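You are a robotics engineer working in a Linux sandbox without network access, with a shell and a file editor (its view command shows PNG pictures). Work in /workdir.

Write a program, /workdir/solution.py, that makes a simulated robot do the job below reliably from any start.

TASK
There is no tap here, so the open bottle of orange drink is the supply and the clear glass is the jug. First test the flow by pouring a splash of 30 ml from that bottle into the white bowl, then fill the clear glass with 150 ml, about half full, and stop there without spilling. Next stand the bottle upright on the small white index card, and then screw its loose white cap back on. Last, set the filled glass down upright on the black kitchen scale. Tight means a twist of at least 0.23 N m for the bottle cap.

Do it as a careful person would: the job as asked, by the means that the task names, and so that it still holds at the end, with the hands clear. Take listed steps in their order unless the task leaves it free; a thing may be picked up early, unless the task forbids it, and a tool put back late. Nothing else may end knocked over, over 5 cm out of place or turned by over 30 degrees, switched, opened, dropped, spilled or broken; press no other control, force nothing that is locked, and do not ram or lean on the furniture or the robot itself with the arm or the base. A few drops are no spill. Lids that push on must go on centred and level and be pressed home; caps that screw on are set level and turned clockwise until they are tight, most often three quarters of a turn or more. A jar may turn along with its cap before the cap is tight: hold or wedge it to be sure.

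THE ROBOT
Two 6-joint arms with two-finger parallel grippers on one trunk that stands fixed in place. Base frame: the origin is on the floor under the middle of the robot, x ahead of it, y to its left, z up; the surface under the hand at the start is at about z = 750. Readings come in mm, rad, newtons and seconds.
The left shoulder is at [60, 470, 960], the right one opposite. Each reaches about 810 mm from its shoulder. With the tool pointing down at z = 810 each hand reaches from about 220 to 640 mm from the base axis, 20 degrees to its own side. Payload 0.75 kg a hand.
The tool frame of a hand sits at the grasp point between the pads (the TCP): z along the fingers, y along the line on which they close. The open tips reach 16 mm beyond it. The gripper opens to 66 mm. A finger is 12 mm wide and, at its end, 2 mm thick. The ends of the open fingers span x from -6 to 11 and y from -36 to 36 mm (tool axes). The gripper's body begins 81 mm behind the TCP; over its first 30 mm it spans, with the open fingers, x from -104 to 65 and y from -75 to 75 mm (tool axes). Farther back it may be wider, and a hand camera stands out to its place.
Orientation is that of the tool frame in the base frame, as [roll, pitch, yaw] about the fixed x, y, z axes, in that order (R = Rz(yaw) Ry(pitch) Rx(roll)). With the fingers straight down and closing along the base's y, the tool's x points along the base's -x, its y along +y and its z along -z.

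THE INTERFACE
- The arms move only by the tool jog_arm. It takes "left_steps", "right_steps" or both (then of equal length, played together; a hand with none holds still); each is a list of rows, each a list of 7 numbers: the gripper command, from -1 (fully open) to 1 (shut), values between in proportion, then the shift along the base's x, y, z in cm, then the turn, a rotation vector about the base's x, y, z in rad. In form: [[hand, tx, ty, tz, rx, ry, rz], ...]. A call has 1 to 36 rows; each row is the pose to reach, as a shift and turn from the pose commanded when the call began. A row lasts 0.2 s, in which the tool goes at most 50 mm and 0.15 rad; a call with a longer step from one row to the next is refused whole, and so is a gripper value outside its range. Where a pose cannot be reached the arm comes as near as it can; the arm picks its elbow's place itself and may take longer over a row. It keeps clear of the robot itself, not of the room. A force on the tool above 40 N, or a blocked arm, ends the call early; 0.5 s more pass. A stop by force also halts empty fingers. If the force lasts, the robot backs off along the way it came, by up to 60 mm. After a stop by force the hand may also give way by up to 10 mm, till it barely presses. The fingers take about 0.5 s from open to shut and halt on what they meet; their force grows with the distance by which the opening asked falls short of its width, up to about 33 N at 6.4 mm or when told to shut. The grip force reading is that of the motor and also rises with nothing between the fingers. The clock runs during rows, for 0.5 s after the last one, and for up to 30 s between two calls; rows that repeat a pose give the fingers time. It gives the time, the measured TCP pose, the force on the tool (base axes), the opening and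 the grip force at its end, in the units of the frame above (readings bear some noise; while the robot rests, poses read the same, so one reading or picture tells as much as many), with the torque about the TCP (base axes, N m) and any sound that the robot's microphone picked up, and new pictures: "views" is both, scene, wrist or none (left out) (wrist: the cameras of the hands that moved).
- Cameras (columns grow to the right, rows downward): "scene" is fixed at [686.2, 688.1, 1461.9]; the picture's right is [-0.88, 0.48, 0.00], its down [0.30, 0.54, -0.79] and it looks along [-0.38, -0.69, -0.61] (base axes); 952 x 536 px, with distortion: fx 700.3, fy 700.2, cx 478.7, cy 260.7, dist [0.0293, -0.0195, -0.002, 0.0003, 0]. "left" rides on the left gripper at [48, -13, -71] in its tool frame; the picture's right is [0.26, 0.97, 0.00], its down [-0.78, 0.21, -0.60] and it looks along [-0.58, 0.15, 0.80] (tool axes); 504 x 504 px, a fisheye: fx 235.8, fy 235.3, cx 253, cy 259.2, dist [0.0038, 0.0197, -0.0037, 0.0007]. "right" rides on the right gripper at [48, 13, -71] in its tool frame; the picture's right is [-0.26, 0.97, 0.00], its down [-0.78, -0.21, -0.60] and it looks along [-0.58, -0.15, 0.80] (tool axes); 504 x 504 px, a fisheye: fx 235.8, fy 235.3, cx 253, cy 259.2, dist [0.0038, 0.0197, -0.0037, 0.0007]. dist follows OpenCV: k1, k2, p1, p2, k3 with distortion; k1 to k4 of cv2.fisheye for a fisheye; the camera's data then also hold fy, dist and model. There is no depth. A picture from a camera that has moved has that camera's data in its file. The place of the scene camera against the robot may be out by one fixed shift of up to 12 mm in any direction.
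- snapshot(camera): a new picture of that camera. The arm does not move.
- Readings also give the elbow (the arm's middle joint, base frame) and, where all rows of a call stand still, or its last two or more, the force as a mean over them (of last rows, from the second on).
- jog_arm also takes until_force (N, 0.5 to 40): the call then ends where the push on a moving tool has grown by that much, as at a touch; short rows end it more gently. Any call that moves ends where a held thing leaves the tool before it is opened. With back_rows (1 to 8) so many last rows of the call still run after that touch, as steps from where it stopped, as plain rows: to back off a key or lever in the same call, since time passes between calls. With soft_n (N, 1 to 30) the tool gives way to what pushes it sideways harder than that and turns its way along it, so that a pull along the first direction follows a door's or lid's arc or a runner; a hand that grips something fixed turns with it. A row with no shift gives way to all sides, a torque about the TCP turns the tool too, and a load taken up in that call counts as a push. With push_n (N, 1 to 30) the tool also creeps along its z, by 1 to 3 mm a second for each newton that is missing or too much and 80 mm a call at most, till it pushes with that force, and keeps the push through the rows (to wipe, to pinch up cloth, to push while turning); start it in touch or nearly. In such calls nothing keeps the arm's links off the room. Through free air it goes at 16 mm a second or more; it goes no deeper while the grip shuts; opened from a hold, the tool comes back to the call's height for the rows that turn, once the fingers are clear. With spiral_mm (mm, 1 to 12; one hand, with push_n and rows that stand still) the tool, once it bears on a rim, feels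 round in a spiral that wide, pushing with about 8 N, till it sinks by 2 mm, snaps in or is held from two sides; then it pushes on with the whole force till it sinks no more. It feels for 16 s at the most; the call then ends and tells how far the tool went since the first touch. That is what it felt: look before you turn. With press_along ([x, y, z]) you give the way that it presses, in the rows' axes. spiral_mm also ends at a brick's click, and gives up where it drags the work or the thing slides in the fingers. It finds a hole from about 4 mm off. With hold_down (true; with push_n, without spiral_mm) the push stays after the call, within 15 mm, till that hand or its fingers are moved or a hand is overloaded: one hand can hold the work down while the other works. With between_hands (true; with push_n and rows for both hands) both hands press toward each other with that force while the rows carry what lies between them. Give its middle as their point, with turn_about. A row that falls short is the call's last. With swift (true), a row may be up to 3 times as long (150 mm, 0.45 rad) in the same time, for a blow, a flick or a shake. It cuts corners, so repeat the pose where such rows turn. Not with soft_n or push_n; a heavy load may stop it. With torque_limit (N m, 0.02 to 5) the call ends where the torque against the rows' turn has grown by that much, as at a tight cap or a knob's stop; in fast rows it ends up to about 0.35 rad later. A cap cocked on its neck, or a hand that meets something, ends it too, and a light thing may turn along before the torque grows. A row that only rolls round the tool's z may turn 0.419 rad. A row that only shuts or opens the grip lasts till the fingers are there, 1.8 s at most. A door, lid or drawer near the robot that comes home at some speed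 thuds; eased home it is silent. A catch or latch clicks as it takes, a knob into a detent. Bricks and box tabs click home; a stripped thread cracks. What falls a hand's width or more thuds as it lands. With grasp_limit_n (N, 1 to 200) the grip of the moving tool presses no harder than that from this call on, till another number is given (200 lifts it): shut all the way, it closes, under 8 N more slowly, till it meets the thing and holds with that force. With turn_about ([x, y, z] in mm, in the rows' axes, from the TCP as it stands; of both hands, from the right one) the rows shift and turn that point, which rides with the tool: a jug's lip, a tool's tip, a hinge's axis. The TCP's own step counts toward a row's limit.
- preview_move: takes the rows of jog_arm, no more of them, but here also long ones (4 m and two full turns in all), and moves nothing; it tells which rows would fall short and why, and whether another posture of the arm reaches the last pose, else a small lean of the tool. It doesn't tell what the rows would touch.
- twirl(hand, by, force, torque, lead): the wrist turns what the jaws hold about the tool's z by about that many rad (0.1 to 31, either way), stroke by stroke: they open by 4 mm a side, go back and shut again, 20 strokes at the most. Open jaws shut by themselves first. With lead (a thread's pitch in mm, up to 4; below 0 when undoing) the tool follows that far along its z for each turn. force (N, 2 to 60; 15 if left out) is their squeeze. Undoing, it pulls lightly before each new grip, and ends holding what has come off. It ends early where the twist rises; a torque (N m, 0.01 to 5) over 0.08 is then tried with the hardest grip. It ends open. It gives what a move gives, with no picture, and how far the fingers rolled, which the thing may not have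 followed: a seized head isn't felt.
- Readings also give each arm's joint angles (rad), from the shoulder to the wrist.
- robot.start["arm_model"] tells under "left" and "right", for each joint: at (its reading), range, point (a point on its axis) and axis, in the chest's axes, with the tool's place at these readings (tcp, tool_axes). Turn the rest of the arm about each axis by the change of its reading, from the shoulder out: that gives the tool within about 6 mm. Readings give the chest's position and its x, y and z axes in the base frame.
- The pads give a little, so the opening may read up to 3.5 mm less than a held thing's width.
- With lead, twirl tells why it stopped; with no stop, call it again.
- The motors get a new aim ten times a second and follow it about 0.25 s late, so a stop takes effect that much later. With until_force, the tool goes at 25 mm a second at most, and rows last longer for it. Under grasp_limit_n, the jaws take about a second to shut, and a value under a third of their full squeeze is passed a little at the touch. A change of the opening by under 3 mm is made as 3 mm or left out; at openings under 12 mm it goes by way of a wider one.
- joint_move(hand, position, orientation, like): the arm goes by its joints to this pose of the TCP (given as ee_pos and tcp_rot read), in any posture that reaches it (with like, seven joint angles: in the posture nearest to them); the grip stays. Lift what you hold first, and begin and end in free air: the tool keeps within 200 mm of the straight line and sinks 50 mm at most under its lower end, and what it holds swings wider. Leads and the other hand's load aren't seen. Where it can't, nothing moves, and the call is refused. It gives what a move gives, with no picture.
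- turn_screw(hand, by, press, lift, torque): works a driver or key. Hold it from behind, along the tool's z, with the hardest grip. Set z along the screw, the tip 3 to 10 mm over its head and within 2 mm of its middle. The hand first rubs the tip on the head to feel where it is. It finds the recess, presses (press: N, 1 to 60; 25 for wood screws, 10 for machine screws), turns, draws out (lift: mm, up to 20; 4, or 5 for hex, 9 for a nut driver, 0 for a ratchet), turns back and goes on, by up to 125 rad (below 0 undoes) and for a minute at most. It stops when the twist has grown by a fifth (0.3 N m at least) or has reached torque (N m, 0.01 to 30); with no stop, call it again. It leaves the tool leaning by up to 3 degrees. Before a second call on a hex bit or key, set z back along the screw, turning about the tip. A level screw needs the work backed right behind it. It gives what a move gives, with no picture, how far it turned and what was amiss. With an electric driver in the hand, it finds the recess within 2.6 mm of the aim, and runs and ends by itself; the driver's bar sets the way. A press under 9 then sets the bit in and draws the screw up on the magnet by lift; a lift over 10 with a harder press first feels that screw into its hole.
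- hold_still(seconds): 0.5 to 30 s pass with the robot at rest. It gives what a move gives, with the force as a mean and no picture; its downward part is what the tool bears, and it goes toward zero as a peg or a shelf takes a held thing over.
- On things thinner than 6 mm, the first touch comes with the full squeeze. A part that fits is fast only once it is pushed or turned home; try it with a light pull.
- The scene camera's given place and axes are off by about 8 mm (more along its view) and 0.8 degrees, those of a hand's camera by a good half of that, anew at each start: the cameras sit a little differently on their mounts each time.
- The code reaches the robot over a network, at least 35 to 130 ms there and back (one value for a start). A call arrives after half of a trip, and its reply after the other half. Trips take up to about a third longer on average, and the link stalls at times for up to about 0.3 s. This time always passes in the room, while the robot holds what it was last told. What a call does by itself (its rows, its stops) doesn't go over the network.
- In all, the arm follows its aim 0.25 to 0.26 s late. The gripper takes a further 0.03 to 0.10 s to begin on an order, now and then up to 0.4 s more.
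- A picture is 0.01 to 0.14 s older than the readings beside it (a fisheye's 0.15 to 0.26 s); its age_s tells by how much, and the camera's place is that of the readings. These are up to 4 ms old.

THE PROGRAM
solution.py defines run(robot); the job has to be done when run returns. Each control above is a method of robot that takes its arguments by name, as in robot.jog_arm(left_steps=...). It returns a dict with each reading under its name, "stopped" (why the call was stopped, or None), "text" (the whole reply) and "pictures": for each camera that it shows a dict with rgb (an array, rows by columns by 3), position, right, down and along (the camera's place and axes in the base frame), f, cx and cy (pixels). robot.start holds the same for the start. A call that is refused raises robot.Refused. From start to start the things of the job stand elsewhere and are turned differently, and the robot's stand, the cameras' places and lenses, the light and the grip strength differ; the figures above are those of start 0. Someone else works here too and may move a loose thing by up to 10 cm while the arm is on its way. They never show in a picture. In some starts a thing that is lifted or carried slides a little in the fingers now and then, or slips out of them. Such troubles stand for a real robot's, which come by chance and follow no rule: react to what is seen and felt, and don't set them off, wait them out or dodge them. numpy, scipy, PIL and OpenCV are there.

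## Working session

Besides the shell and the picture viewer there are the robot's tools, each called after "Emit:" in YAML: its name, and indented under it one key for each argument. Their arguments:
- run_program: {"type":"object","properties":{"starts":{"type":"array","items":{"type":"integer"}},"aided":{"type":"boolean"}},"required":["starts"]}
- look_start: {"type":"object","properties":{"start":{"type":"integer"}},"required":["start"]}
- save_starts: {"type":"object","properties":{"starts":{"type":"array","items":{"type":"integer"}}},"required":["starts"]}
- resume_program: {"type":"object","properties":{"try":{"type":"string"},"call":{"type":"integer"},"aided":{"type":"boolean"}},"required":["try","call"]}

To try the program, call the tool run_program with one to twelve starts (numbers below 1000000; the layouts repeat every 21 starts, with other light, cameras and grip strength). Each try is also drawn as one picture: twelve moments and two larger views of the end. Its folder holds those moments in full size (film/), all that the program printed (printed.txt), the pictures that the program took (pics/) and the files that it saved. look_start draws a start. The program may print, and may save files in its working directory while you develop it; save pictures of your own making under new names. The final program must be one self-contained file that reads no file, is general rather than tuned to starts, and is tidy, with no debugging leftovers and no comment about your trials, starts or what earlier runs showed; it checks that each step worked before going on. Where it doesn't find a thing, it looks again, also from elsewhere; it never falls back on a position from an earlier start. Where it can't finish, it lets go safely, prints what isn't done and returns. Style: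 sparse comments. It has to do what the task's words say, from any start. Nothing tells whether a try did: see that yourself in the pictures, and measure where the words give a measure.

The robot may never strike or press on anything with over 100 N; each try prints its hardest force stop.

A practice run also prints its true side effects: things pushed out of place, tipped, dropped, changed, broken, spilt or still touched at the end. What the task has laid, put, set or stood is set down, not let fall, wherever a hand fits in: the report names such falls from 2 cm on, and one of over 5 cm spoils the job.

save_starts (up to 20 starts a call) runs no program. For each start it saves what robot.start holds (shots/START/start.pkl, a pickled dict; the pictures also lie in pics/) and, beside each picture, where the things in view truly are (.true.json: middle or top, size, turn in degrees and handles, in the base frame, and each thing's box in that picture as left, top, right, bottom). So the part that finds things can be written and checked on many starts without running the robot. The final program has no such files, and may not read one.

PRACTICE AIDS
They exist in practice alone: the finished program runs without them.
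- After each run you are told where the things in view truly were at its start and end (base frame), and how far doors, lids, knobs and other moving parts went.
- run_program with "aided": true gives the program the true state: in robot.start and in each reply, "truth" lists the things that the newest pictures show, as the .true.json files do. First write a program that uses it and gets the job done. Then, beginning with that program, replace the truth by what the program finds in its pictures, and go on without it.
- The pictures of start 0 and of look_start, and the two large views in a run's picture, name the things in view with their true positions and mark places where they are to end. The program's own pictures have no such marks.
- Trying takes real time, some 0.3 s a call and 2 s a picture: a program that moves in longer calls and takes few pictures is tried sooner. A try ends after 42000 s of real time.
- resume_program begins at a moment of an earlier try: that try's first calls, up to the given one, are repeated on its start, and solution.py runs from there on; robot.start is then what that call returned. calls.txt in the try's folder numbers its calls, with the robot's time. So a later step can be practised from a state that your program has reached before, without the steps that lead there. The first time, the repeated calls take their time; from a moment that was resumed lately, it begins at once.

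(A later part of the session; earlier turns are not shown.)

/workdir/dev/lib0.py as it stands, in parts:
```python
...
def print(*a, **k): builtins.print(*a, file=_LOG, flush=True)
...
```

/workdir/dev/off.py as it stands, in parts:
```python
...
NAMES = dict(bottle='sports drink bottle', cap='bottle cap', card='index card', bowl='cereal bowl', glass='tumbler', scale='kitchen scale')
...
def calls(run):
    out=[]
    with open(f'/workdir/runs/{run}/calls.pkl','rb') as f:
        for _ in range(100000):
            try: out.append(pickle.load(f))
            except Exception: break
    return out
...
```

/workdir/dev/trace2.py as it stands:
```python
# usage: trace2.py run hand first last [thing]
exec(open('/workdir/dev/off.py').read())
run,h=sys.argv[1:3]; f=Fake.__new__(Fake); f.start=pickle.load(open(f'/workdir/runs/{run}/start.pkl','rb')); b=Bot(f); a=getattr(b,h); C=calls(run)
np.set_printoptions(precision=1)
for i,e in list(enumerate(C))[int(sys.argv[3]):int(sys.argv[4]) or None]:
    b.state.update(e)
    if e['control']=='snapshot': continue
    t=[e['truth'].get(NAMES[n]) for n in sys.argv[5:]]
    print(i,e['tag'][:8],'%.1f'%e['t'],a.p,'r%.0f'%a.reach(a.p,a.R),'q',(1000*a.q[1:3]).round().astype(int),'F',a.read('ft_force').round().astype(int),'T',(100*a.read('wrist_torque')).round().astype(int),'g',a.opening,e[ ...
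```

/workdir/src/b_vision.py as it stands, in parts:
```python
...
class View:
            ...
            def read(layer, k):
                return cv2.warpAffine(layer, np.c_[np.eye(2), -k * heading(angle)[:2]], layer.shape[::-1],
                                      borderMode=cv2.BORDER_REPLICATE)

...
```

```bash
cd /workdir; grep -v "find " runs/023_start45/log.txt | cut -c1-170 | head -90
```

```text
set_opening[0]  29.9 l [535.8  26.8 938.5] F [9, -15, -3] Tz 0.12 g 35.7 bottle[539,11,852]y-8t0
  held take_bottle bottle 0.71 at [-2.7  0.5 11. ] axis [57.2 -1.3 -3.3]
pick_up[42]  32.6 l [536.5  26.8 980.1] F [3, -3, -15] Tz 0.07 g 35.3 bottle[540,11,894]y-7t1
  held take_bottle bottle 0.72 at [-3.5  0.6 11.4] axis [57.   3.7 -4.5]
hoist[1060]  36.1 l [ 535.2   29.  1061.5] F [-1, 0, -14] Tz 0.11 g 35.3 bottle[540,15,974]y-6t1
  held hoist_bottle bottle 0.78 at [-4.4  0.4 12.2] axis [57.  -1.2 -5.6]
  held pour bottle 0.78 at [-4.2  0.3 12.1] axis [57.  -1.1 -5.6]
  gauge B 31 51.2 ml 0.0 tilt 69.21 64 g 35.3 wall 73
  gauge B 33 54.9 ml 1.63 tilt 69.15 64 g 35.3 wall 78
DRY bowl point [-4.2  0.3 12.1] axis [57.  -0.  -5.6] g 35.3 q [ 1.1  0.3  2.6 -1.4  1.6 -1.5] bottle[299,444,901]y36t64 bowl[369,358,784]y36t0
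  held pour bottle 0.74 at [-7.3  0.8 12.5] axis [57.   0.4 -5.4]
TROUBLE Slid pour the bottle has slid
  held put_back bottle 0.73 at [-6.9  1.  11.8] axis [57.1  1.1 -5.1]
lower[908] True 73.8 l [535.7  27.5 949.2] F [-1, 1, 5] Tz -0.25 g 34.6 bottle[538,17,853]y-3t2
set_opening[45]  75.5 l [535.7  27.5 949.2] F [-1, 2, 5] Tz -0.1 g 44.8 bottle[538,20,852]y-3t1
set_opening[66]  77.1 l [535.7  27.5 948.3] F [-1, 2, 4] Tz -0.13 g 65.8 bottle[538,22,852]y-3t0
set_opening[0]  94.0 l [538.   35.6 935.3] F [3, -5, 4] Tz -0.04 g 38.5 bottle[538,21,852]y-3t0
  held take_bottle bottle 0.71 at [1.3 0.3 6.8] axis [57.2 -0.4 -2.6]
pick_up[42]  96.7 l [538.8  34.5 974.2] F [0, 0, -15] Tz 0.08 g 34.6 bottle[539,21,882]y-1t0
  held take_bottle bottle 0.75 at [-8.8  1.5  8.9] axis [57.2 -0.6 -3.8]
STOP 100.6 hoist_bottle stopped in row 5 (left hand): the held thing left the tool; the commanded pose is now the measured one
TROUBLE Lost hoist_bottle the left hand lost what it held
set_opening[66]  102.4 l [ 538.2   37.1 1073.9] F [1, -3, 0] Tz 0.1 g 66.1 bottle[539,26,852]y-1t0
set_opening[0]  115.8 l [538.6  39.5 937. ] F [-8, 12, 7] Tz 0.05 g 36.0 bottle[539,26,852]y-1t0
  held take_bottle bottle 0.72 at [-2.3  0.6  7.8] axis [57.2  0.6 -3.5]
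STOP 118.8 take_bottle stopped in row 9 (left hand): the held thing left the tool; the commanded pose is now the measured one
TROUBLE Lost take_bottle the left hand lost what it held
set_opening[66]  120.6 l [538.1  36.3 991. ] F [1, -1, 1] Tz -0.01 g 66.1 bottle[537,23,852]y0t0
set_opening[0]  136.5 l [537.4  36.4 938.3] F [-7, 6, 4] Tz -0.01 g 35.3 bottle[537,23,852]y0t0
  held take_bottle bottle 0.71 at [-2.9  0.4  7.5] axis [57.2  2.1 -3.3]
pick_up[42]  139.2 l [538.4  35.6 975.5] F [0, -2, -16] Tz 0.04 g 34.6 bottle[538,24,887]y0t1
  held take_bottle bottle 0.74 at [-4.3  0.2  7.8] axis [57.1  0.1 -4.2]
hoist[1060]  142.7 l [ 538.4   38.2 1059.1] F [0, 0, -15] Tz 0.1 g 34.6 bottle[539,28,966]y1t1
  held hoist_bottle bottle 0.79 at [-8.9  0.5  8.1] axis [57.2 -0.2 -4. ]
  held pour bottle 0.78 at [-9.   0.5  8.1] axis [57.2 -0.4 -4. ]
TROUBLE Slid pour the bottle has slid
  held put_back bottle 0.78 at [-8.9  0.5  8. ] axis [57.1 -0.2 -4.1]
lower[909] True 155.0 l [537.   37.  943.9] F [-5, 6, 2] Tz -0.09 g 34.6 bottle[537,25,852]y0t1
set_opening[45]  156.6 l [537.   37.  943.9] F [-4, 6, 2] Tz -0.11 g 44.4 bottle[538,26,852]y0t0
set_opening[66]  158.2 l [537.  36. 945.] F [-2, 2, 2] Tz -0.05 g 65.5 bottle[538,26,852]y0t0
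set_opening[0]  174.1 l [536.6  39.  938.2] F [-8, 13, 5] Tz 0.1 g 35.3 bottle[538,25,852]y0t0
  held take_bottle bottle 0.74 at [-3.3  0.7  9.5] axis [57.2  0.3 -3.7]
pick_up[42]  176.8 l [536.7  36.9 979.6] F [-1, 0, -14] Tz 0.06 g 34.6 bottle[537,22,892]y0t0
  held take_bottle bottle 0.75 at [-4.4  0.5  9.2] axis [57.   0.2 -5.6]
hoist[1060]  180.4 l [ 536.    38.6 1061.8] F [0, 0, -14] Tz 0.07 g 34.6 bottle[537,26,973]y0t0
  held hoist_bottle bottle 0.72 at [-4.4  0.5  8.8] axis [57.1 -0.3 -5.1]
  held pour bottle 0.74 at [-4.1  0.5  8.5] axis [57.1 -0.6 -4.9]
STOP 190.2 pour stopped in row 20 (left hand): the held thing left the tool; the commanded pose is now the measured one
TROUBLE Lost pour the left hand lost what it held
set_opening[66]  193.9 l [475.4 287.9 985.3] F [3, -1, -1] Tz 0.03 g 66.1 bottle[496,377,852]y8t0
set_opening[0]  251.3 l [483.2 382.9 934.4] F [6, -3, -2] Tz -0.06 g 36.0 bottle[495,377,852]y6t0
  held take_bottle bottle 0.81 at [-2.3 -0.1 10.3] axis [57.2 -0.1 -2.8]
STOP 254.1 take_bottle stopped in row 7 (left hand): the held thing left the tool; the commanded pose is now the measured one
TROUBLE Lost take_bottle the left hand lost what it held
set_opening[66]  255.9 l [486.  380.7 976.9] F [-1, 1, 2] Tz -0.04 g 66.1 bottle[493,383,852]y5t0
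set_opening[0]  270.5 l [483.8 386.4 934.5] F [4, -2, -2] Tz 0.12 g 35.0 bottle[495,382,852]y6t0
  held take_bottle bottle 0.76 at [-2.4  0.4  9.5] axis [57.2  0.2 -3.4]
pick_up[42]  273.2 l [483.2 386.6 976.5] F [0, 2, -15] Tz -0.03 g 34.6 bottle[494,382,893]y6t0
  held take_bottle bottle 0.74 at [-3.3  1.1  9.5] axis [57.1  0.1 -4.1]
hoist[1060]  276.7 l [ 481.1  388.  1058. ] F [2, 0, -14] Tz -0.01 g 34.6 bottle[490,384,976]y7t0
  held hoist_bottle bottle 0.75 at [-2.4  0.2  9.4] axis [57.2 -0.2 -3.6]
  held pour bottle 0.75 at [-2.5  0.4  9.5] axis [57.2 -0.1 -3.6]
STOP 285.9 pour stopped in row 16 (left hand): the held thing left the tool; the commanded pose is now the measured one
TROUBLE Lost pour the left hand lost what it held
set_opening[66]  289.6 l [ 474.6  289.9 1023.5] F [0, -1, -1] Tz 0.05 g 66.1 bottle[493,330,852]y-55t0
TROUBLE Trouble pour the thing would not stay in the fingers
Traceback (most recent call last):
  File "solution.py", line 1566, in watched
    try: fn(robot)
         ~~^^^^^^^
  File "solution.py", line 1666, in go
    def go(robot): steps(robot)
                   ~~~~~^^^^^^^
  File "solution.py", line 1649, in steps
    WATCH[:] = watch; step(); log('DID', name, j.bot.state['t'], told(*NAMES))
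                      ~~~~^^
  File "solution.py", line 1574, in g
    try: return f(self, *a, **k)
                ~^^^^^^^^^^^^^^^
  File "solution.py", line 1177, in pour
    self.carry(self.left, self.take_bottle, self.pour_all)
    ~~~~~~~~~~^^^^^^^^^^^^^^^^^^^^^^^^^^^^^^^^^^^^^^^^^^^^
  File "solution.py", line 1068, in carry
    raise Trouble('the thing would not stay in the fingers')
<run_path>.Trouble: the thing would not stay in the fingers

real minutes 7.11
```

```bash
cd /workdir; ls runs/023_start45 runs/023_start45/film | head -40; cat runs/023_start45/printed.txt | head; ls runs | tr '\n' ' '; grep -l "held thing left" runs/*/log.txt runs/*/calls.txt 2>/dev/null | tr '\n' ' '
```

```text
runs/023_start45:
calls.pkl
calls.txt
film
film.png
log.txt
pics
printed.txt
solution.py
start.pkl

runs/023_start45/film:
00_0s.png
01_25s.png
02_46s.png
03_67s.png
04_83s.png
05_101s.png
06_119s.png
07_141s.png
08_167s.png
09_219s.png
10_263s.png
11_306s.png
ended by exception
003_start2 004_start2 005_start2 005_start4 006_start2 007_start2 008_start2 009_start2 010_start2 011_start2 011_start4 012_start12 012_start2 012_start8 013_start12 013_start2 013_start7 014_start0 014_start1 014_start10 014_start11 014_start2 014_start3 014_start4 014_start5 014_start6 014_start7 014_start8 014_start9 015_start1 015_start12 015_start3 015_start4 015_start7 015_start9 016_start4 016_start9 017_start1 017_start12 017_start3 017_start4 017_start7 017_start9 018_start0 018_start22 018_start24 018_start25 018_start33 018_start7 019_start22 019_start24 019_start25 019_start33 019_start7 020_start32 020_start36 020_start41 020_start43 020_start45 020_start46 020_start49 020_start54 021_start1 021_start25 021_start32 021_start36 021_start41 021_start43 021_start45 021_start49 021_start54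 021_start56 022_start0 022_start1 022_start11 022_start12 022_start19 022_start2 022_start25 022_start36 022_start41 022_start45 022_start7 022_start9 023_start0 023_start1 023_start12 023_start19 023_start2 023_start25 023_start36 023_start4 023_start41 023_start45 023_start7 023_start9 runs/015_start3/log.txt runs/017_start7/log.txt runs/019_start7/log.txt runs/020_start45/log.txt runs/020_start46/log.txt runs/020_start49/log.txt runs/020_start54/log.txt runs/021_start25/log.txt runs/021_start32/log.txt runs/021_start36/log.txt runs/021_start49/log.txt runs/022_start45/log.txt runs/022_start7/log.txt runs/023_start4/log.txt runs/023_start41/log.txt runs/023_start45/log.txt runs/023_start7/log.txt 
```

```bash
cd /workdir; cat > dev/t62.py <<'EOF'
# all slip-outs / slides with the time the thing had been in the hand
exec(open('/workdir/dev/off.py').read())
import os
runs=sorted([r.split('/')[-1] for r in glob.glob('/workdir/runs/0*') if int(r.split('/')[-1][:3])>=15 and os.path.exists(r+'/calls.pkl')],key=lambda s:(int(s.split('start')[-1]),s))
for run in runs:
    C=calls(run); out=[]; tot=0; G=[]
    for h in ('left','right'):
        t0=None; last=None
        for i,e in enumerate(C):
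            b=e['truth'].get(NAMES['bottle']); g=e[h+'_grip_width']; gf=e[h+'_grip_force']
            p=np.array(e[h+'_ee_pos'])
            holding=28<g<40 and gf>12 and b and np.linalg.norm(p-np.array(b['centre']))<130
            if holding and t0 is None: t0=e['t']
            if holding: G.append(gf)
            st=e['stopped'] or ''
            if t0 is not None and not holding and e['control']!='snapshot':
                tot+=e['t']-t0
                if g<10: out.append(f"{h[0]} OUT t{e['t']:.0f} after {e['t']-t0:.0f}s tag {e['tag'][:8]} tilt {last['truth'][NAMES['bottle']].get('tilt')} z{last['truth'][NAMES['bottle']]['centre'][2]:.0f} g{last[h+'_grip_width']} -> t{b.get('tilt')}")
                t0=None
            last=e
    print(run,'held %.0f s'%tot,'grip %.0f'%(np.median(G) if G else 0),*out,sep=' | ')
EOF
python3 dev/t62.py | cut -c1-420
```

```text
018_start0 | held 0 s | grip 29
022_start0 | held 117 s | grip 33
023_start0 | held 123 s | grip 33
015_start1 | held 0 s | grip 24
017_start1 | held 59 s | grip 24
021_start1 | held 37 s | grip 24
022_start1 | held 190 s | grip 24
023_start1 | held 187 s | grip 23
022_start2 | held 2 s | grip 31
023_start2 | held 163 s | grip 31
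015_start3 | held 20 s | grip 27 | r OUT t92 after 2s tag take_bot tilt 0 z852 g35.2 -> t0
017_start3 | held 59 s | grip 30
015_start4 | held 0 s | grip 28
016_start4 | held 0 s | grip 28
017_start4 | held 0 s | grip 28
023_start4 | held 158 s | grip 26
015_start7 | held 19 s | grip 33
017_start7 | held 14 s | grip 33 | l OUT t37 after 14s tag put_bott tilt 1 z983 g31.0 -> t87
018_start7 | held 0 s | grip 32
019_start7 | held 24 s | grip 32 | r OUT t108 after 3s tag take_bot tilt 1 z852 g34.7 -> t0 | r OUT t140 after 3s tag take_bot tilt 0 z852 g35.6 -> t0
022_start7 | held 70 s | grip 33 | l OUT t33 after 3s tag take_bot tilt 0 z852 g36.0 -> t0 | l OUT t121 after 68s tag pour tilt 59 z910 g34.7 -> t32
023_start7 | held 178 s | grip 33 | r OUT t181 after 3s tag take_bot tilt 0 z852 g37.8 -> t0
015_start9 | held 0 s | grip 33
016_start9 | held 0 s | grip 33
017_start9 | held 57 s | grip 33
022_start9 | held 125 s | grip 29
023_start9 | held 0 s | grip 33
022_start11 | held 165 s | grip 24
015_start12 | held 19 s | grip 33
017_start12 | held 55 s | grip 33
022_start12 | held 115 s | grip 33
023_start12 | held 185 s | grip 33
022_start19 | held 0 s | grip 32
023_start19 | held 185 s | grip 33
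018_start22 | held 0 s | grip 28
019_start22 | held 94 s | grip 30
018_start24 | held 0 s | grip 33
019_start24 | held 100 s | grip 33
018_start25 | held 0 s | grip 32
019_start25 | held 52 s | grip 31
021_start25 | held 321 s | grip 33
022_start25 | held 0 s | grip 33
023_start25 | held 228 s | grip 32
020_start32 | held 35 s | grip 32
021_start32 | held 323 s | grip 33 | l OUT t354 after 2s tag weigh tilt 0 z870 g35.1 -> t0
018_start33 | held 0 s | grip 32
019_start33 | held 120 s | grip 33
020_start36 | held 26 s | grip 31
021_start36 | held 273 s | grip 31 | l OUT t70 after 2s tag weigh tilt 0 z870 g37.1 -> t0 | l OUT t190 after 2s tag weigh tilt 3 z871 g35.0 -> t0 | l OUT t334 after 2s tag weigh tilt 0 z871 g34.6 -> t0
022_start36 | held 109 s | grip 31
023_start36 | held 208 s | grip 31
020_start41 | held 195 s | grip 33
021_start41 | held 326 s | grip 31
022_start41 | held 194 s | grip 32
023_start41 | held 48 s | grip 31 | l OUT t81 after 48s tag watch_gl tilt 64 z947 g34.8 -> t89
020_start43 | held 172 s | grip 31
021_start43 | held 38 s | grip 33
020_start45 | held 50 s | grip 20 | l OUT t80 after 18s tag pour tilt 0 z972 g34.6 -> t0
021_start45 | held 30 s | grip 23
022_start45 | held 34 s | grip 23 | l OUT t61 after 34s tag pour tilt 51 z895 g36.0 -> t8
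023_start45 | held 110 s | grip 23 | l OUT t101 after 7s tag hoist_bo tilt 0 z906 g34.6 -> t0 | l OUT t119 after 3s tag take_bot tilt 0 z852 g36.0 -> t0 | l OUT t190 after 16s tag pour tilt 2 z991 g34.6 -> t0 | l OUT t254 after 3s tag take_bot tilt 0 z852 g36.0 -> t0 | l OUT t286 after 15s tag pour tilt 2 z984 g34.6 -> t0
020_start46 | held 39 s | grip 27 | l OUT t74 after 2s tag weigh tilt 0 z870 g35.8 -> t0
020_start49 | held 138 s | grip 33 | r OUT t198 after 3s tag take_bot tilt 0 z852 g34.6 -> t0
021_start49 | held 321 s | grip 30 | l OUT t182 after 2s tag weigh tilt 0 z870 g34.6 -> t0
020_start54 | held 151 s | grip 33 | l OUT t420 after 17s tag tighten_ tilt 0 z854 g35.9 -> t3
021_start54 | held 31 s | grip 32
021_start56 | held 307 s | grip 33
```

```bash
cd /workdir; grep -v "  held" runs/023_start25/log.txt | sed -n '/DID pour/,$p' | cut -c1-230 | head -100
```

```text
DID pour 30 ml into the bowl and 150 ml into the glass 249.1 bottle[557,-71,852]y7t0 cap[430,-140,757]y-90t0 card[545,-216,751]y93t0 bowl[474,212,784]y-2t0 glass[552,79,796]y-87t0 scale[365,20,759]y-90t0
  find survey card 0.75 [296.3  70.  751. ] up [ 0.1 -0.2] d 208.51
  find survey cap 0.92 [420.1 -62.6 767.3] up [0.7 1.4] d 292.74
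  find survey card 1.0 [ 531.  -209.7  754.3] up [-2.  -0.8] d 158.44
  find stand_bottle card 1.0 [ 534.2 -224.   750.8] up [-0.   1.2] d 14.63
  find take_bottle bottle 0.79 [560.8 -73.5 931. ] up [0.7 1.6] d 26.73
  find take_bottle bottle 0.75 [560.8 -74.6 934.8] up [1.6 1.9] d 1.15
  find take_bottle bottle 0.77 [558.7 -74.4 935. ] up [0.4 0.2] d 2.04
set_opening[0]  283.0 r [550.6 -75.7 936. ] F [2, -1, 4] Tz 0.02 g 37.6 bottle[557,-71,852]y7t0 card[545,-216,751]y93t0
pick_up[42]  286.9 r [549.6 -75.4 975.9] F [13, 17, -13] Tz 0.1 g 35.2 bottle[557,-68,888]y4t2 card[545,-216,751]y93t0
lower[904] True 298.0 r [ 526.2 -195.6  942.4] F [-3, -3, 0] Tz -0.1 g 35.2 bottle[535,-187,855]y-3t2 card[545,-216,751]y94t0
set_opening[45]  300.0 r [ 526.2 -195.6  942.4] F [0, 0, 1] Tz 0.0 g 45.3 bottle[536,-185,854]y-2t0 card[545,-216,751]y94t0
set_opening[66]  301.6 r [ 526.1 -195.6  941.4] F [0, 0, 1] Tz 0.0 g 66.0 bottle[536,-184,854]y-2t0 card[545,-216,751]y94t0
  find stand_bottle bottle 0.83 [ 536.7 -189.7  934.8] up [0.4 1. ] d 10.51
  on_card True [  5.   37.7 181.7] true [ -9.  32. 103.]
DID stand the bottle on the card 303.2 bottle[536,-184,854]y-2t0 cap[430,-140,757]y-90t0 card[545,-216,751]y94t0 bowl[474,212,784]y-2t0 glass[552,79,796]y-87t0 scale[365,20,759]y-90t0
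STOOD spot [-5.8 27.7  0. ] to_left [-14.3 -20.2   0. ]
  find take_cap cap 1.0 [ 426.2 -140.4  770.1] up [-0.6 -0.5] d 78.11
  find take_cap cap 0.81 [ 424.2 -141.3  766.7] up [-1.3 -0.4] d 2.23
  find take_cap cap 0.92 [ 426.7 -142.4  766. ] up [-1.2 -0.6] d 2.74
set_opening[0]  329.7 r [ 426.6 -142.2  772.2] F [-2, -2, 4] Tz -0.0 g 39.7 bottle[536,-184,854]y-2t0 cap[429,-139,758]y-90t0
  find hold_bottle bottle 0.81 [ 519.3 -207.8  935.6] up [-5.2 -2.2] d 3.77
  find hold_bottle bottle 0.84 [ 518.9 -207.   940. ] up [-5.  -2.4] d 0.8
stretch[]  374.2 l [ 504.6 -182.7  914. ] F [-6, 5, 13] Tz 0.07 g 66.0 bottle[536,-185,854]y-2t0 cap[450,-432,1089]y-126t22
  find hold_bottle bottle 0.85 [ 521.8 -201.6  941.8] up [-4.6 -3.7] d 6.11
set_opening[0]  376.4 l [ 506.1 -182.   915.1] F [-8, 9, 16] Tz 0.08 g 59.0 bottle[536,-185,854]y-2t0 cap[450,-432,1089]y-126t22
  find seat_cap bottle 0.72 [ 536.6 -184.1  931.3] up [-1.1  0.1] d 5.6
  ring-cap [ -0.5   0.3 -42.8] true [ -4.    0.  -42.5]
lower[945, 3] True 391.2 r [ 536.6 -179.6  977.1] F [-5, -4, -4] Tz 0.0 g 39.7 bottle[536,-185,854]y-2t0 cap[541,-181,964]y-132t0
  off_neck [-3.1 -4.2  0. ] true [ -5.   -4.  -32.5] cap[541,-181,964]y-132t0 bottle[536,-185,854]y-2t0
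lower[946, 3] True 403.3 r [ 529.9 -184.2  977.2] F [-2, -2, -2] Tz -0.06 g 39.7 bottle[536,-185,854]y-2t0 cap[535,-185,964]y-131t1
  off_neck [4.1 0.3 0. ] true [  1.    0.  -32.5] cap[535,-185,964]y-131t1 bottle[536,-185,854]y-2t0
lower[947, 3] True 415.1 r [ 534.2 -183.6  976.1] F [-6, -4, -3] Tz -0.05 g 39.7 bottle[536,-185,854]y-2t0 cap[539,-184,964]y-131t0
  off_neck [-1.2 -1.1  0. ] true [ -3.   -1.  -32.5] cap[539,-184,964]y-131t0 bottle[536,-185,854]y-2t0
lower[944, 3] True 428.0 r [ 530.5 -185.9  968.1] F [-2, -2, -2] Tz -0.07 g 39.7 bottle[535,-186,854]y-2t0 cap[535,-186,955]y-130t0
set_opening[58]  430.6 r [ 530.4 -186.2  968. ] F [1, 0, -3] Tz 0.04 g 57.8 bottle[535,-186,854]y-2t0 cap[535,-187,955]y-130t0
  find tighten_cap cap 1.0 [ 530.7 -185.4  961.4] up [-0.3 -0.5] d 1.64
  find tighten_cap cap 0.98 [ 535.2 -189.8  963.7] up [-1.1 -1.6] d 6.44
set_opening[0]  443.9 r [ 535.3 -191.7  968. ] F [5, 1, 8] Tz -0.04 g 39.8 bottle[535,-186,854]y-2t0 cap[535,-187,955]y-130t0
STROKE False of 1.4 1.42:-0.18(-0.07) left 58.1 F [-16.5 -14.    1. ] bottle[535,-186,854]y-2t0 cap[536,-185,954]y149t1
FORCED release
set_opening[66]  451.3 l [ 506.5 -181.5  912.4] F [1, 3, 6] Tz 0.32 g 66.2 bottle[535,-185,855]y-1t1 cap[536,-184,954]y150t1
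set_opening[58]  453.9 r [ 529.1 -182.3  965.2] F [6, 5, 1] Tz -0.04 g 57.8 bottle[535,-186,854]y-1t1 cap[535,-184,954]y149t1
  find tighten_cap cap 1.0 [ 535.7 -187.2  963.4] up [-1.  -0.7] d 1.99
stretch[]  463.9 r [ 520.6 -196.  1023.8] F [6, 3, 8] Tz -0.0 g 57.8 bottle[535,-186,854]y-1t1 cap[535,-185,954]y149t1
set_opening[66]  469.5 l [ 505.2 -182.4  912.3] F [1, 0, 6] Tz 0.3 g 66.2 bottle[535,-186,854]y-1t1 cap[534,-185,954]y149t1
STOP 472.5 hands_off stopped in row 12 (left hand): the force on the tool passed its limit at 40 N (the readings are from after the
STOP 476.9 hands_off stopped in row 15 (left hand): the force on the tool passed its limit at 40 N (the readings are from after the
STOP 483.2 hands_off stopped in row 25 (left hand): the force on the tool passed its limit at 40 N (the readings are from after the
TROUBLE Trouble hands_off the left arm was stopped: stopped in row 25 (left hand): the force on the tool passed its limit at 40 N (the readings are from after the stop); the commanded pose is now the measured one
set_opening[66]  487.9 l [ 501.1 -183.8  915.9] F [0, 2, 0] Tz 0.01 g 66.2 bottle[530,-188,856]y-2t1 cap[530,-186,956]y149t1
STOP 491.1 hands_off stopped in row 9 (left hand): the force on the tool passed its limit at 40 N (the readings are from after the 
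STOP 494.4 hands_off stopped in row 10 (left hand): the force on the tool passed its limit at 40 N (the readings are from after the
stretch[]  520.9 l [ 460.1 -121.5  915.4] F [4, -7, -8] Tz -0.08 g 66.0 bottle[512,-182,854]y-2t0 cap[512,-182,954]y149t0
^^^^^^^^
  File "solution.py", line 325, in draw_in
    self.stretch(p - at(wrist, 0) * (1 - np.sqrt(reach ** 2 - wrist[2] ** 2) / np.hypot(*wrist[:2])), R)
    ~~~~~~~~~~~~^^^^^^^^^^^^^^^^^^^^^^^^^^^^^^^^^^^^^^^^^^^^^^^^^^^^^^^^^^^^^^^^^^^^^^^^^^^^^^^^^^^^^^^^
  File "solution.py", line 1598, in g
    r = f(self, *a, **k); show(self, f'{name}{[round(float(x)) for x in a if isinstance(x, (int, float))]} {r if name == "lower" else ""}', *WATCH); return r
  File "solution.py", line 313, in stretch
    self.swing(over, 0.05, level, lean=-1)
    ~~~~~~~~~~^^^^^^^^^^^^^^^^^^^^^^^^^^^^
  File "solution.py", line 281, in swing
    raise Trouble(f'the {self.name} arm was stopped: {stopped}')
<run_path>.Trouble: the left arm was stopped: stopped in row 25 (left hand): the force on the tool passed its limit at 40 N (the readings are from after the stop); the commanded pose is now the measured one

real minutes 12.69
```

```bash
cd /workdir; python3 dev/trace2.py 023_start25 left 0 0 bottle | awk '$3>365 && $3<380 || $3>462' | cut -c1-190 | head -60
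```

```text
222 hold_bot 371.1 [ 502.1 -184.1  935.9] r594 q [1169  600] F [0 1 6] T [  4  20 -32] g 65.9 0.0  [536, -184, 854] y-2 t0
223 hold_bot 373.2 [ 505.8 -181.5  914.3] r594 q [1208  597] F [-8  6 14] T [  7   7 -21] g 66.0 0.4  [536, -184, 854] y-2 t0
224 hold_bot 374.2 [ 504.6 -182.7  914. ] r594 q [1210  597] F [-6  5 13] T [-14 -28  38] g 66.0 0.3  [536, -185, 854] y-2 t0
226 hold_bot 376.4 [ 506.1 -182.   915.1] r594 q [1211  593] F [-8  9 16] T [ 20  11 -22] g 59.0 30.7  [536, -185, 854] y-2 t0
227 seat_cap 379.0 [ 504.9 -182.9  914.5] r594 q [1213  593] F [0 3 8] T [ 16   1 -28] g 59.0 30.3  [535, -185, 854] y-2 t0
298 hands_of 462.3 [ 505.2 -182.4  912.3] r594 q [1215  592] F [1 1 5] T [ 14 -29   8] g 66.2 0.3  [535, -186, 854] y-1 t1
299 hands_of 463.9 [ 505.2 -182.4  912.3] r594 q [1215  592] F [1 2 5] T [ 17 -33   9] g 66.2 0.5  [535, -186, 854] y-1 t1
300 hands_of 468.1 [ 505.2 -182.4  912.3] r594 q [1215  592] F [1 1 7] T [ 17 -24   9] g 66.2 0.6  [535, -186, 854] y-1 t1
301 hands_of 469.5 [ 505.2 -182.4  912.3] r594 q [1215  592] F [1 0 6] T [ 12 -31   7] g 66.2 0.7  [535, -186, 854] y-1 t1
302 hands_of 472.5 [ 501.4 -183.2  912.6] r595 q [1196  585] F [ 2 -2 -3] T [ 3 16 -9] g 66.2 0.4 stopped in row 12 (left hand): the force on the tool passed  [531, -187, 855] y-2 t1
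303 hands_of 473.3 [ 501.5 -183.3  913.2] r595 q [1196  583] F [-4  6 11] T [  8 -12 -16] g 66.2 0.4  [531, -187, 854] y-2 t1
304 hands_of 476.9 [ 500.7 -183.9  915. ] r595 q [1192  581] F [ 1 -2 -3] T [ 5 18 -7] g 66.2 0.2 stopped in row 15 (left hand): the force on the tool passed  [529, -189, 855] y-2 t1
305 hands_of 477.7 [ 500.6 -183.7  914.2] r595 q [1192  581] F [-2  6 10] T [ -1 -18 -17] g 66.2 0.8  [529, -189, 855] y-2 t1
306 hands_of 483.2 [ 501.4 -184.2  919.6] r595 q [1190  576] F [ 2 -2 -4] T [ 2 17 -1] g 66.2 1.0 stopped in row 25 (left hand): the force on the tool passed  [531, -189, 860] y-2 t1
307 hands_of 484.0 [ 501.2 -183.8  916.4] r595 q [1192  578] F [0 0 0] T [ 8  4 -9] g 66.2 0.5  [531, -188, 858] y-2 t1
308 hands_of 485.2 [ 501.2 -183.8  916.3] r595 q [1192  578] F [0 1 0] T [ 9  5 -8] g 66.2 0.6  [531, -188, 858] y-2 t1
309 hands_of 486.5 [ 501.2 -183.8  916.3] r595 q [1192  578] F [-1  2  0] T [11  1 -7] g 66.2 0.0  [531, -188, 857] y-2 t1
310 hands_of 487.9 [ 501.1 -183.8  915.9] r595 q [1192  579] F [0 2 0] T [ 5  5 -9] g 66.2 0.7  [530, -188, 856] y-2 t1
311 hands_of 488.7 [ 499.8 -184.5  914.1] r595 q [1194  578] F [0 1 2] T [  2  22 -25] g 66.2 0.4  [529, -189, 855] y-2 t1
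312 hands_of 491.1 [ 500.4 -181.4  916.8] r595 q [1175  571] F [ 1 -2 -1] T [19 22 28] g 66.1 0.5 stopped in row 9 (left hand): the force on the tool passed i [528, -187, 857] y-2 t1
313 hands_of 491.9 [ 500.7 -181.2  915.2] r596 q [1178  569] F [0 5 4] T [ -7   7 -21] g 66.1 0.2  [528, -187, 855] y-2 t2
314 hands_of 494.4 [ 498.7 -182.1  915.6] r595 q [1175  571] F [ 1 -4 -3] T [ 6 18  8] g 66.1 0.3 stopped in row 10 (left hand): the force on the tool passed  [527, -186, 855] y-2 t1
315 hands_of 495.2 [ 498.3 -182.4  915. ] r596 q [1176  569] F [1 6 5] T [ -8   8 -23] g 66.1 0.3  [526, -187, 855] y-3 t1
316 hands_of 503.0 [ 492.3 -169.  1065.5] r596 q [946 562] F [  6 -16  -7] T [-21 -23 -18] g 66.0 0.2  [512, -182, 854] y-2 t0
317 hands_of 506.6 [ 484.8 -156.5 1114.4] r596 q [860 564] F [  5 -11  -5] T [-22 -26 -15] g 66.0 0.1  [512, -182, 854] y-2 t0
318 hands_of 514.4 [ 477.8 -148.7  976.5] r556 q [ 864 1012] F [ 4 -4  1] T [  7  26 -31] g 66.0 0.0  [512, -182, 854] y-2 t0
319 hands_of 519.9 [ 462.7 -118.7  906.1] r520 q [ 862 1274] F [ 4 -8  3] T [18 38 -5] g 66.0 0.0  [512, -182, 854] y-2 t0
320 hands_of 520.9 [ 460.1 -121.5  915.4] r520 q [ 850 1274] F [ 4 -7 -8] T [24 33 -8] g 66.0 0.0  [512, -182, 854] y-2 t0
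321 hands_of 524.7 [ 447.  -103.4 1069.8] r520 q [ 548 1274] F [ 0 -3 -7] T [  4 -18  31] g 66.0 0.0  [512, -182, 854] y-2 t0
322 hands_of 532.5 [ 463.6  429.7 1103.5] r516 q [ 105 1300] F [13 -2  2] T [  6 -33  -4] g 66.0 0.1  [512, -182, 854] y-2 t0
323 hands_of 533.5 [ 448.7  431.3 1111.1] r516 q [  79 1304] F [20 -3  8] T [  9 -36  -6] g 66.0 0.0  [512, -182, 854] y-2 t0
```

```bash
cd /workdir; grep -v "  held" runs/023_start4/log.txt | sed -n '/DID stand/,$p' | cut -c1-260 | grep -v "^  find\|off_neck" | head -60
```

```text
DID stand the bottle on the card 201.2 bottle[535,-186,854]y-6t0 cap[430,-140,757]y-90t0 card[545,-216,751]y93t0 bowl[474,212,784]y-2t0 glass[552,79,796]y-87t0 scale[365,20,759]y-90t0
STOOD spot [-5.8 27.7  0. ] to_left [-11.6 -18.3   0. ]
set_opening[0]  227.7 r [ 427.6 -142.2  772.4] F [-7, -4, 4] Tz -0.09 g 39.7 bottle[535,-186,854]y-6t0 cap[429,-139,758]y-90t0
stretch[]  272.4 l [ 503.9 -183.4  914.5] F [-1, 3, 10] Tz 0.06 g 65.9 bottle[535,-187,854]y-6t0 cap[448,-430,1090]y-125t22
set_opening[0]  274.6 l [ 504.2 -183.4  915.6] F [-1, 3, 9] Tz 0.19 g 56.9 bottle[535,-188,854]y-7t1 cap[448,-430,1090]y-125t22
  ring-cap [  1.3  -0.1 -43.5] true [ -2.    0.  -42.5]
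lower[944, 3] True 293.9 r [ 536.2 -183.2  977.4] F [4, 3, 0] Tz 0.04 g 39.7 bottle[536,-188,854]y-7t1 cap[540,-184,964]y-125t1
lower[947, 3] True 309.1 r [ 533.2 -189.3  967.8] F [5, 6, 3] Tz -0.09 g 39.7 bottle[537,-190,854]y-10t0 cap[537,-190,955]y-125t0
set_opening[58]  311.7 r [ 532.9 -189.6  967.7] F [-6, -3, -4] Tz -0.02 g 57.8 bottle[537,-190,854]y-10t0 cap[537,-190,955]y-124t0
set_opening[0]  323.1 r [ 538.8 -192.   970.4] F [1, 0, 5] Tz 0.06 g 39.9 bottle[537,-190,854]y-10t0 cap[537,-190,955]y-124t0
STROKE False of 1.4 1.42:-0.15(0.06) left 56.3 F [-13.  -11.9   0.6] bottle[537,-190,854]y-10t0 cap[537,-190,954]y154t1
FORCED release
set_opening[66]  330.6 l [ 502.6 -183.9  913.3] F [-2, 3, 9] Tz 0.05 g 66.0 bottle[536,-189,854]y-10t1 cap[536,-188,954]y155t1
set_opening[58]  333.2 r [ 533.1 -187.3  967.9] F [5, 4, 2] Tz -0.08 g 57.9 bottle[537,-191,854]y-10t0 cap[537,-191,954]y155t0
stretch[]  344.7 r [ 512.6 -203.  1031.6] F [4, 2, -7] Tz 0.01 g 57.9 bottle[537,-191,854]y-10t0 cap[537,-191,954]y155t0
set_opening[66]  350.3 l [ 501.1 -183.7  903.1] F [-1, 2, 6] Tz -0.01 g 66.0 bottle[537,-191,854]y-10t0 cap[537,-191,954]y155t0
stretch[]  370.9 l [ 462.7 -120.5  905.6] F [8, -9, -9] Tz 0.06 g 66.0 bottle[537,-190,854]y-10t0 cap[537,-190,954]y155t0
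stretch[]  447.6 l [ 501.4 -184.5  909.2] F [-6, 6, 11] Tz 0.13 g 66.0 bottle[537,-191,854]y-10t0 cap[537,-191,954]y155t0
stretch[]  449.0 l [ 500.1 -186.8  909.9] F [-1, 2, 5] Tz -0.12 g 66.0 bottle[536,-193,855]y-10t1 cap[535,-195,955]y155t1
stretch[]  453.3 l [ 502.  -186.4  921.3] F [6, -4, 2] Tz -0.09 g 66.0 bottle[537,-190,854]y-10t0 cap[537,-190,954]y155t0
STOP 455.4 hold_bottle stopped in row 3 (left hand): the held thing left the tool; the commanded pose is now the measured one
set_opening[0]  455.4 l [ 502.1 -186.2  923.5] F [5, -5, -2] Tz -0.07 g 0.0 bottle[567,-231,854]y17t0 cap[567,-231,954]y-178t0
set_opening[66]  457.2 l [ 502.5 -185.8  921.5] F [-2, 3, 2] Tz 0.1 g 65.8 bottle[567,-231,854]y17t0 cap[567,-231,954]y-178t0
set_opening[0]  477.2 r [ 566.7 -233.3  969.4] F [-3, -1, -1] Tz -0.05 g 40.1 bottle[565,-231,854]y17t0 cap[565,-231,954]y-178t0
STROKE False of 1.4 left 65.8 F [-6.2 -1.7  5.9] bottle[562,-229,855]y10t1 cap[562,-227,954]y101t2
set_opening[58]  485.8 r [ 559.7 -226.   967.8] F [8, 3, 1] Tz -0.0 g 58.0 bottle[562,-232,854]y10t0 cap[562,-232,953]y101t0
stretch[]  497.1 r [ 530.2 -245.7 1024.8] F [6, 3, 7] Tz -0.01 g 58.0 bottle[562,-232,854]y10t0 cap[562,-232,953]y101t0
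set_opening[66]  502.7 l [ 502.8 -185.7  922.3] F [-1, 0, 0] Tz 0.0 g 65.8 bottle[562,-232,854]y10t0 cap[562,-232,953]y101t0
stretch[]  523.7 l [ 463.7 -122.7  926.4] F [10, -16, -9] Tz -0.01 g 65.8 bottle[562,-232,854]y10t0 cap[562,-232,953]y101t0
stretch[]  577.8 l [ 496.  -188.9  912.3] F [-3, 8, 14] Tz -0.1 g 65.8 bottle[562,-232,854]y10t0 cap[562,-232,953]y101t0
set_opening[0]  580.0 l [ 496.2 -189.2  911.9] F [-3, 6, 15] Tz -0.05 g 0.0 bottle[562,-232,854]y10t0 cap[562,-232,953]y101t0
set_opening[66]  581.8 l [ 496.2 -189.2  910.8] F [-2, 8, 14] Tz -0.02 g 66.0 bottle[562,-232,854]y10t0 cap[562,-232,953]y101t0
set_opening[0]  592.9 r [ 564.3 -234.7  970. ] F [-13, -3, 0] Tz -0.05 g 40.0 bottle[562,-232,854]y10t0 cap[563,-232,953]y101t0
STROKE False of 1.4 left 66.0 F [-10.6  -7.3   0.2] bottle[561,-230,854]y7t1 cap[561,-229,953]y20t1
set_opening[58]  601.4 r [ 558.2 -228.7  968. ] F [1, -1, -2] Tz 0.03 g 58.0 bottle[561,-231,854]y7t0 cap[561,-231,952]y20t0
stretch[]  613.5 r [ 529.2 -246.  1026.8] F [-3, 0, -10] Tz -0.02 g 58.0 bottle[561,-231,854]y7t0 cap[561,-231,952]y20t0
set_opening[66]  619.1 l [ 495.9 -189.3  907.8] F [0, 1, 1] Tz -0.02 g 66.0 bottle[561,-231,854]y7t0 cap[561,-231,952]y20t0
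stretch[]  638.5 l [ 457.3 -124.9  916.7] F [13, -21, -8] Tz -0.07 g 66.0 bottle[561,-231,854]y7t0 cap[561,-231,952]y20t0
stretch[]  694.8 l [ 504.6 -183.8  912.8] F [-2, 1, 7] Tz -0.09 g 66.0 bottle[561,-231,854]y7t0 cap[561,-231,952]y20t0
stretch[]  697.7 l [ 496.6 -190.6  914.9] F [2, -4, -11] Tz -0.08 g 66.0 bottle[561,-231,854]y7t0 cap[561,-231,952]y20t0
set_opening[0]  699.9 l [ 497.  -190.6  917.2] F [1, -2, -10] Tz 0.09 g 0.0 bottle[561,-231,854]y7t0 cap[561,-231,952]y20t0
set_opening[66]  701.7 l [ 496.3 -191.1  917.9] F [1, -1, -10] Tz 0.05 g 65.8 bottle[561,-231,854]y7t0 cap[561,-231,952]y20t0
set_opening[0]  712.7 r [ 563.  -234.8  969.1] F [-8, -2, 2] Tz -0.05 g 40.0 bottle[561,-231,854]y7t0 cap[561,-231,952]y20t0
STROKE False of 1.4 left 65.8 F [15.5  3.4 19. ] bottle[562,-231,854]y7t1 cap[563,-231,952]y10t0
set_opening[58]  717.0 r [ 564.1 -234.7  971. ] F [-14, -4, -6] Tz -0.02 g 58.0 bottle[561,-233,854]y7t0 cap[561,-233,952]y10t0
set_opening[0]  725.9 r [ 559.1 -236.5  960.5] F [6, 2, 6] Tz 0.0 g 39.3 bottle[558,-233,854]y7t1 cap[557,-233,952]y10t1
STROKE False of 1.4 left 65.8 F [18.2  3.5 13.2] bottle[562,-231,854]y4t0 cap[562,-231,952]y1t1
set_opening[58]  730.2 r [ 563.6 -233.7  960.9] F [-2, 0, -2] Tz -0.01 g 58.3 bottle[562,-231,854]y4t0 cap[562,-231,952]y0t0
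set_opening[0]  739.2 r [ 563.9 -232.6  967.7] F [12, 3, 0] Tz 0.04 g 40.1 bottle[562,-232,854]y4t0 cap[562,-232,952]y0t0
STROKE False of 1.4 left 65.8 F [19.4  4.5 16.1] bottle[563,-229,854]y-4t0 cap[563,-229,952]y-8t0
set_opening[58]  743.6 r [ 564.9 -231.2  969.6] F [1, 0, -1] Tz 0.01 g 58.1 bottle[562,-230,854]y-4t0 cap[562,-230,952]y-7t0
set_opening[0]  750.2 r [ 563.7 -232.9  967.4] F [7, 2, 0] Tz -0.01 g 40.0 bottle[563,-230,854]y-4t0 cap[562,-230,952]y-8t0
STROKE False of 1.4 left 65.8 F [17.9  4.  15.5] bottle[562,-228,854]y-12t0 cap[562,-227,952]y-16t0
set_opening[58]  754.6 r [ 563.1 -231.7  966.1] F [18, 5, 3] Tz -0.03 g 58.0 bottle[562,-228,854]y-12t0 cap[562,-228,952]y-16t0
set_opening[0]  760.6 r [ 564.5 -229.5  968.3] F [8, 2, 8] Tz -0.0 g 39.7 bottle[562,-228,854]y-12t0 cap[562,-227,952]y-16t0
STROKE False of 1.4 left 65.8 F [ 8.9  0.9 13. ] bottle[563,-226,854]y-18t0 cap[563,-226,952]y-24t0
set_opening[58]  765.0 r [ 563.7 -227.9  967.9] F [-6, -2, -2] Tz -0.07 g 57.8 bottle[562,-226,854]y-19t0 cap[562,-226,952]y-24t0
set_opening[0]  771.0 r [ 565.  -228.1  966.2] F [-4, -2, 5] Tz -0.09 g 40.0 bottle[563,-226,854]y-18t0 cap[563,-226,952]y-24t0
STROKE False of 1.4 left 65.8 F [19.3  4.5 16.8] bottle[563,-224,854]y-26t0 cap[563,-224,952]y-32t0
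set_opening[58]  775.4 r [ 564.3 -226.5  966.3] F [-5, 0, -4] Tz -0.05 g 58.0 bottle[563,-224,854]y-27t0 cap[563,-224,952]y-32t0
```

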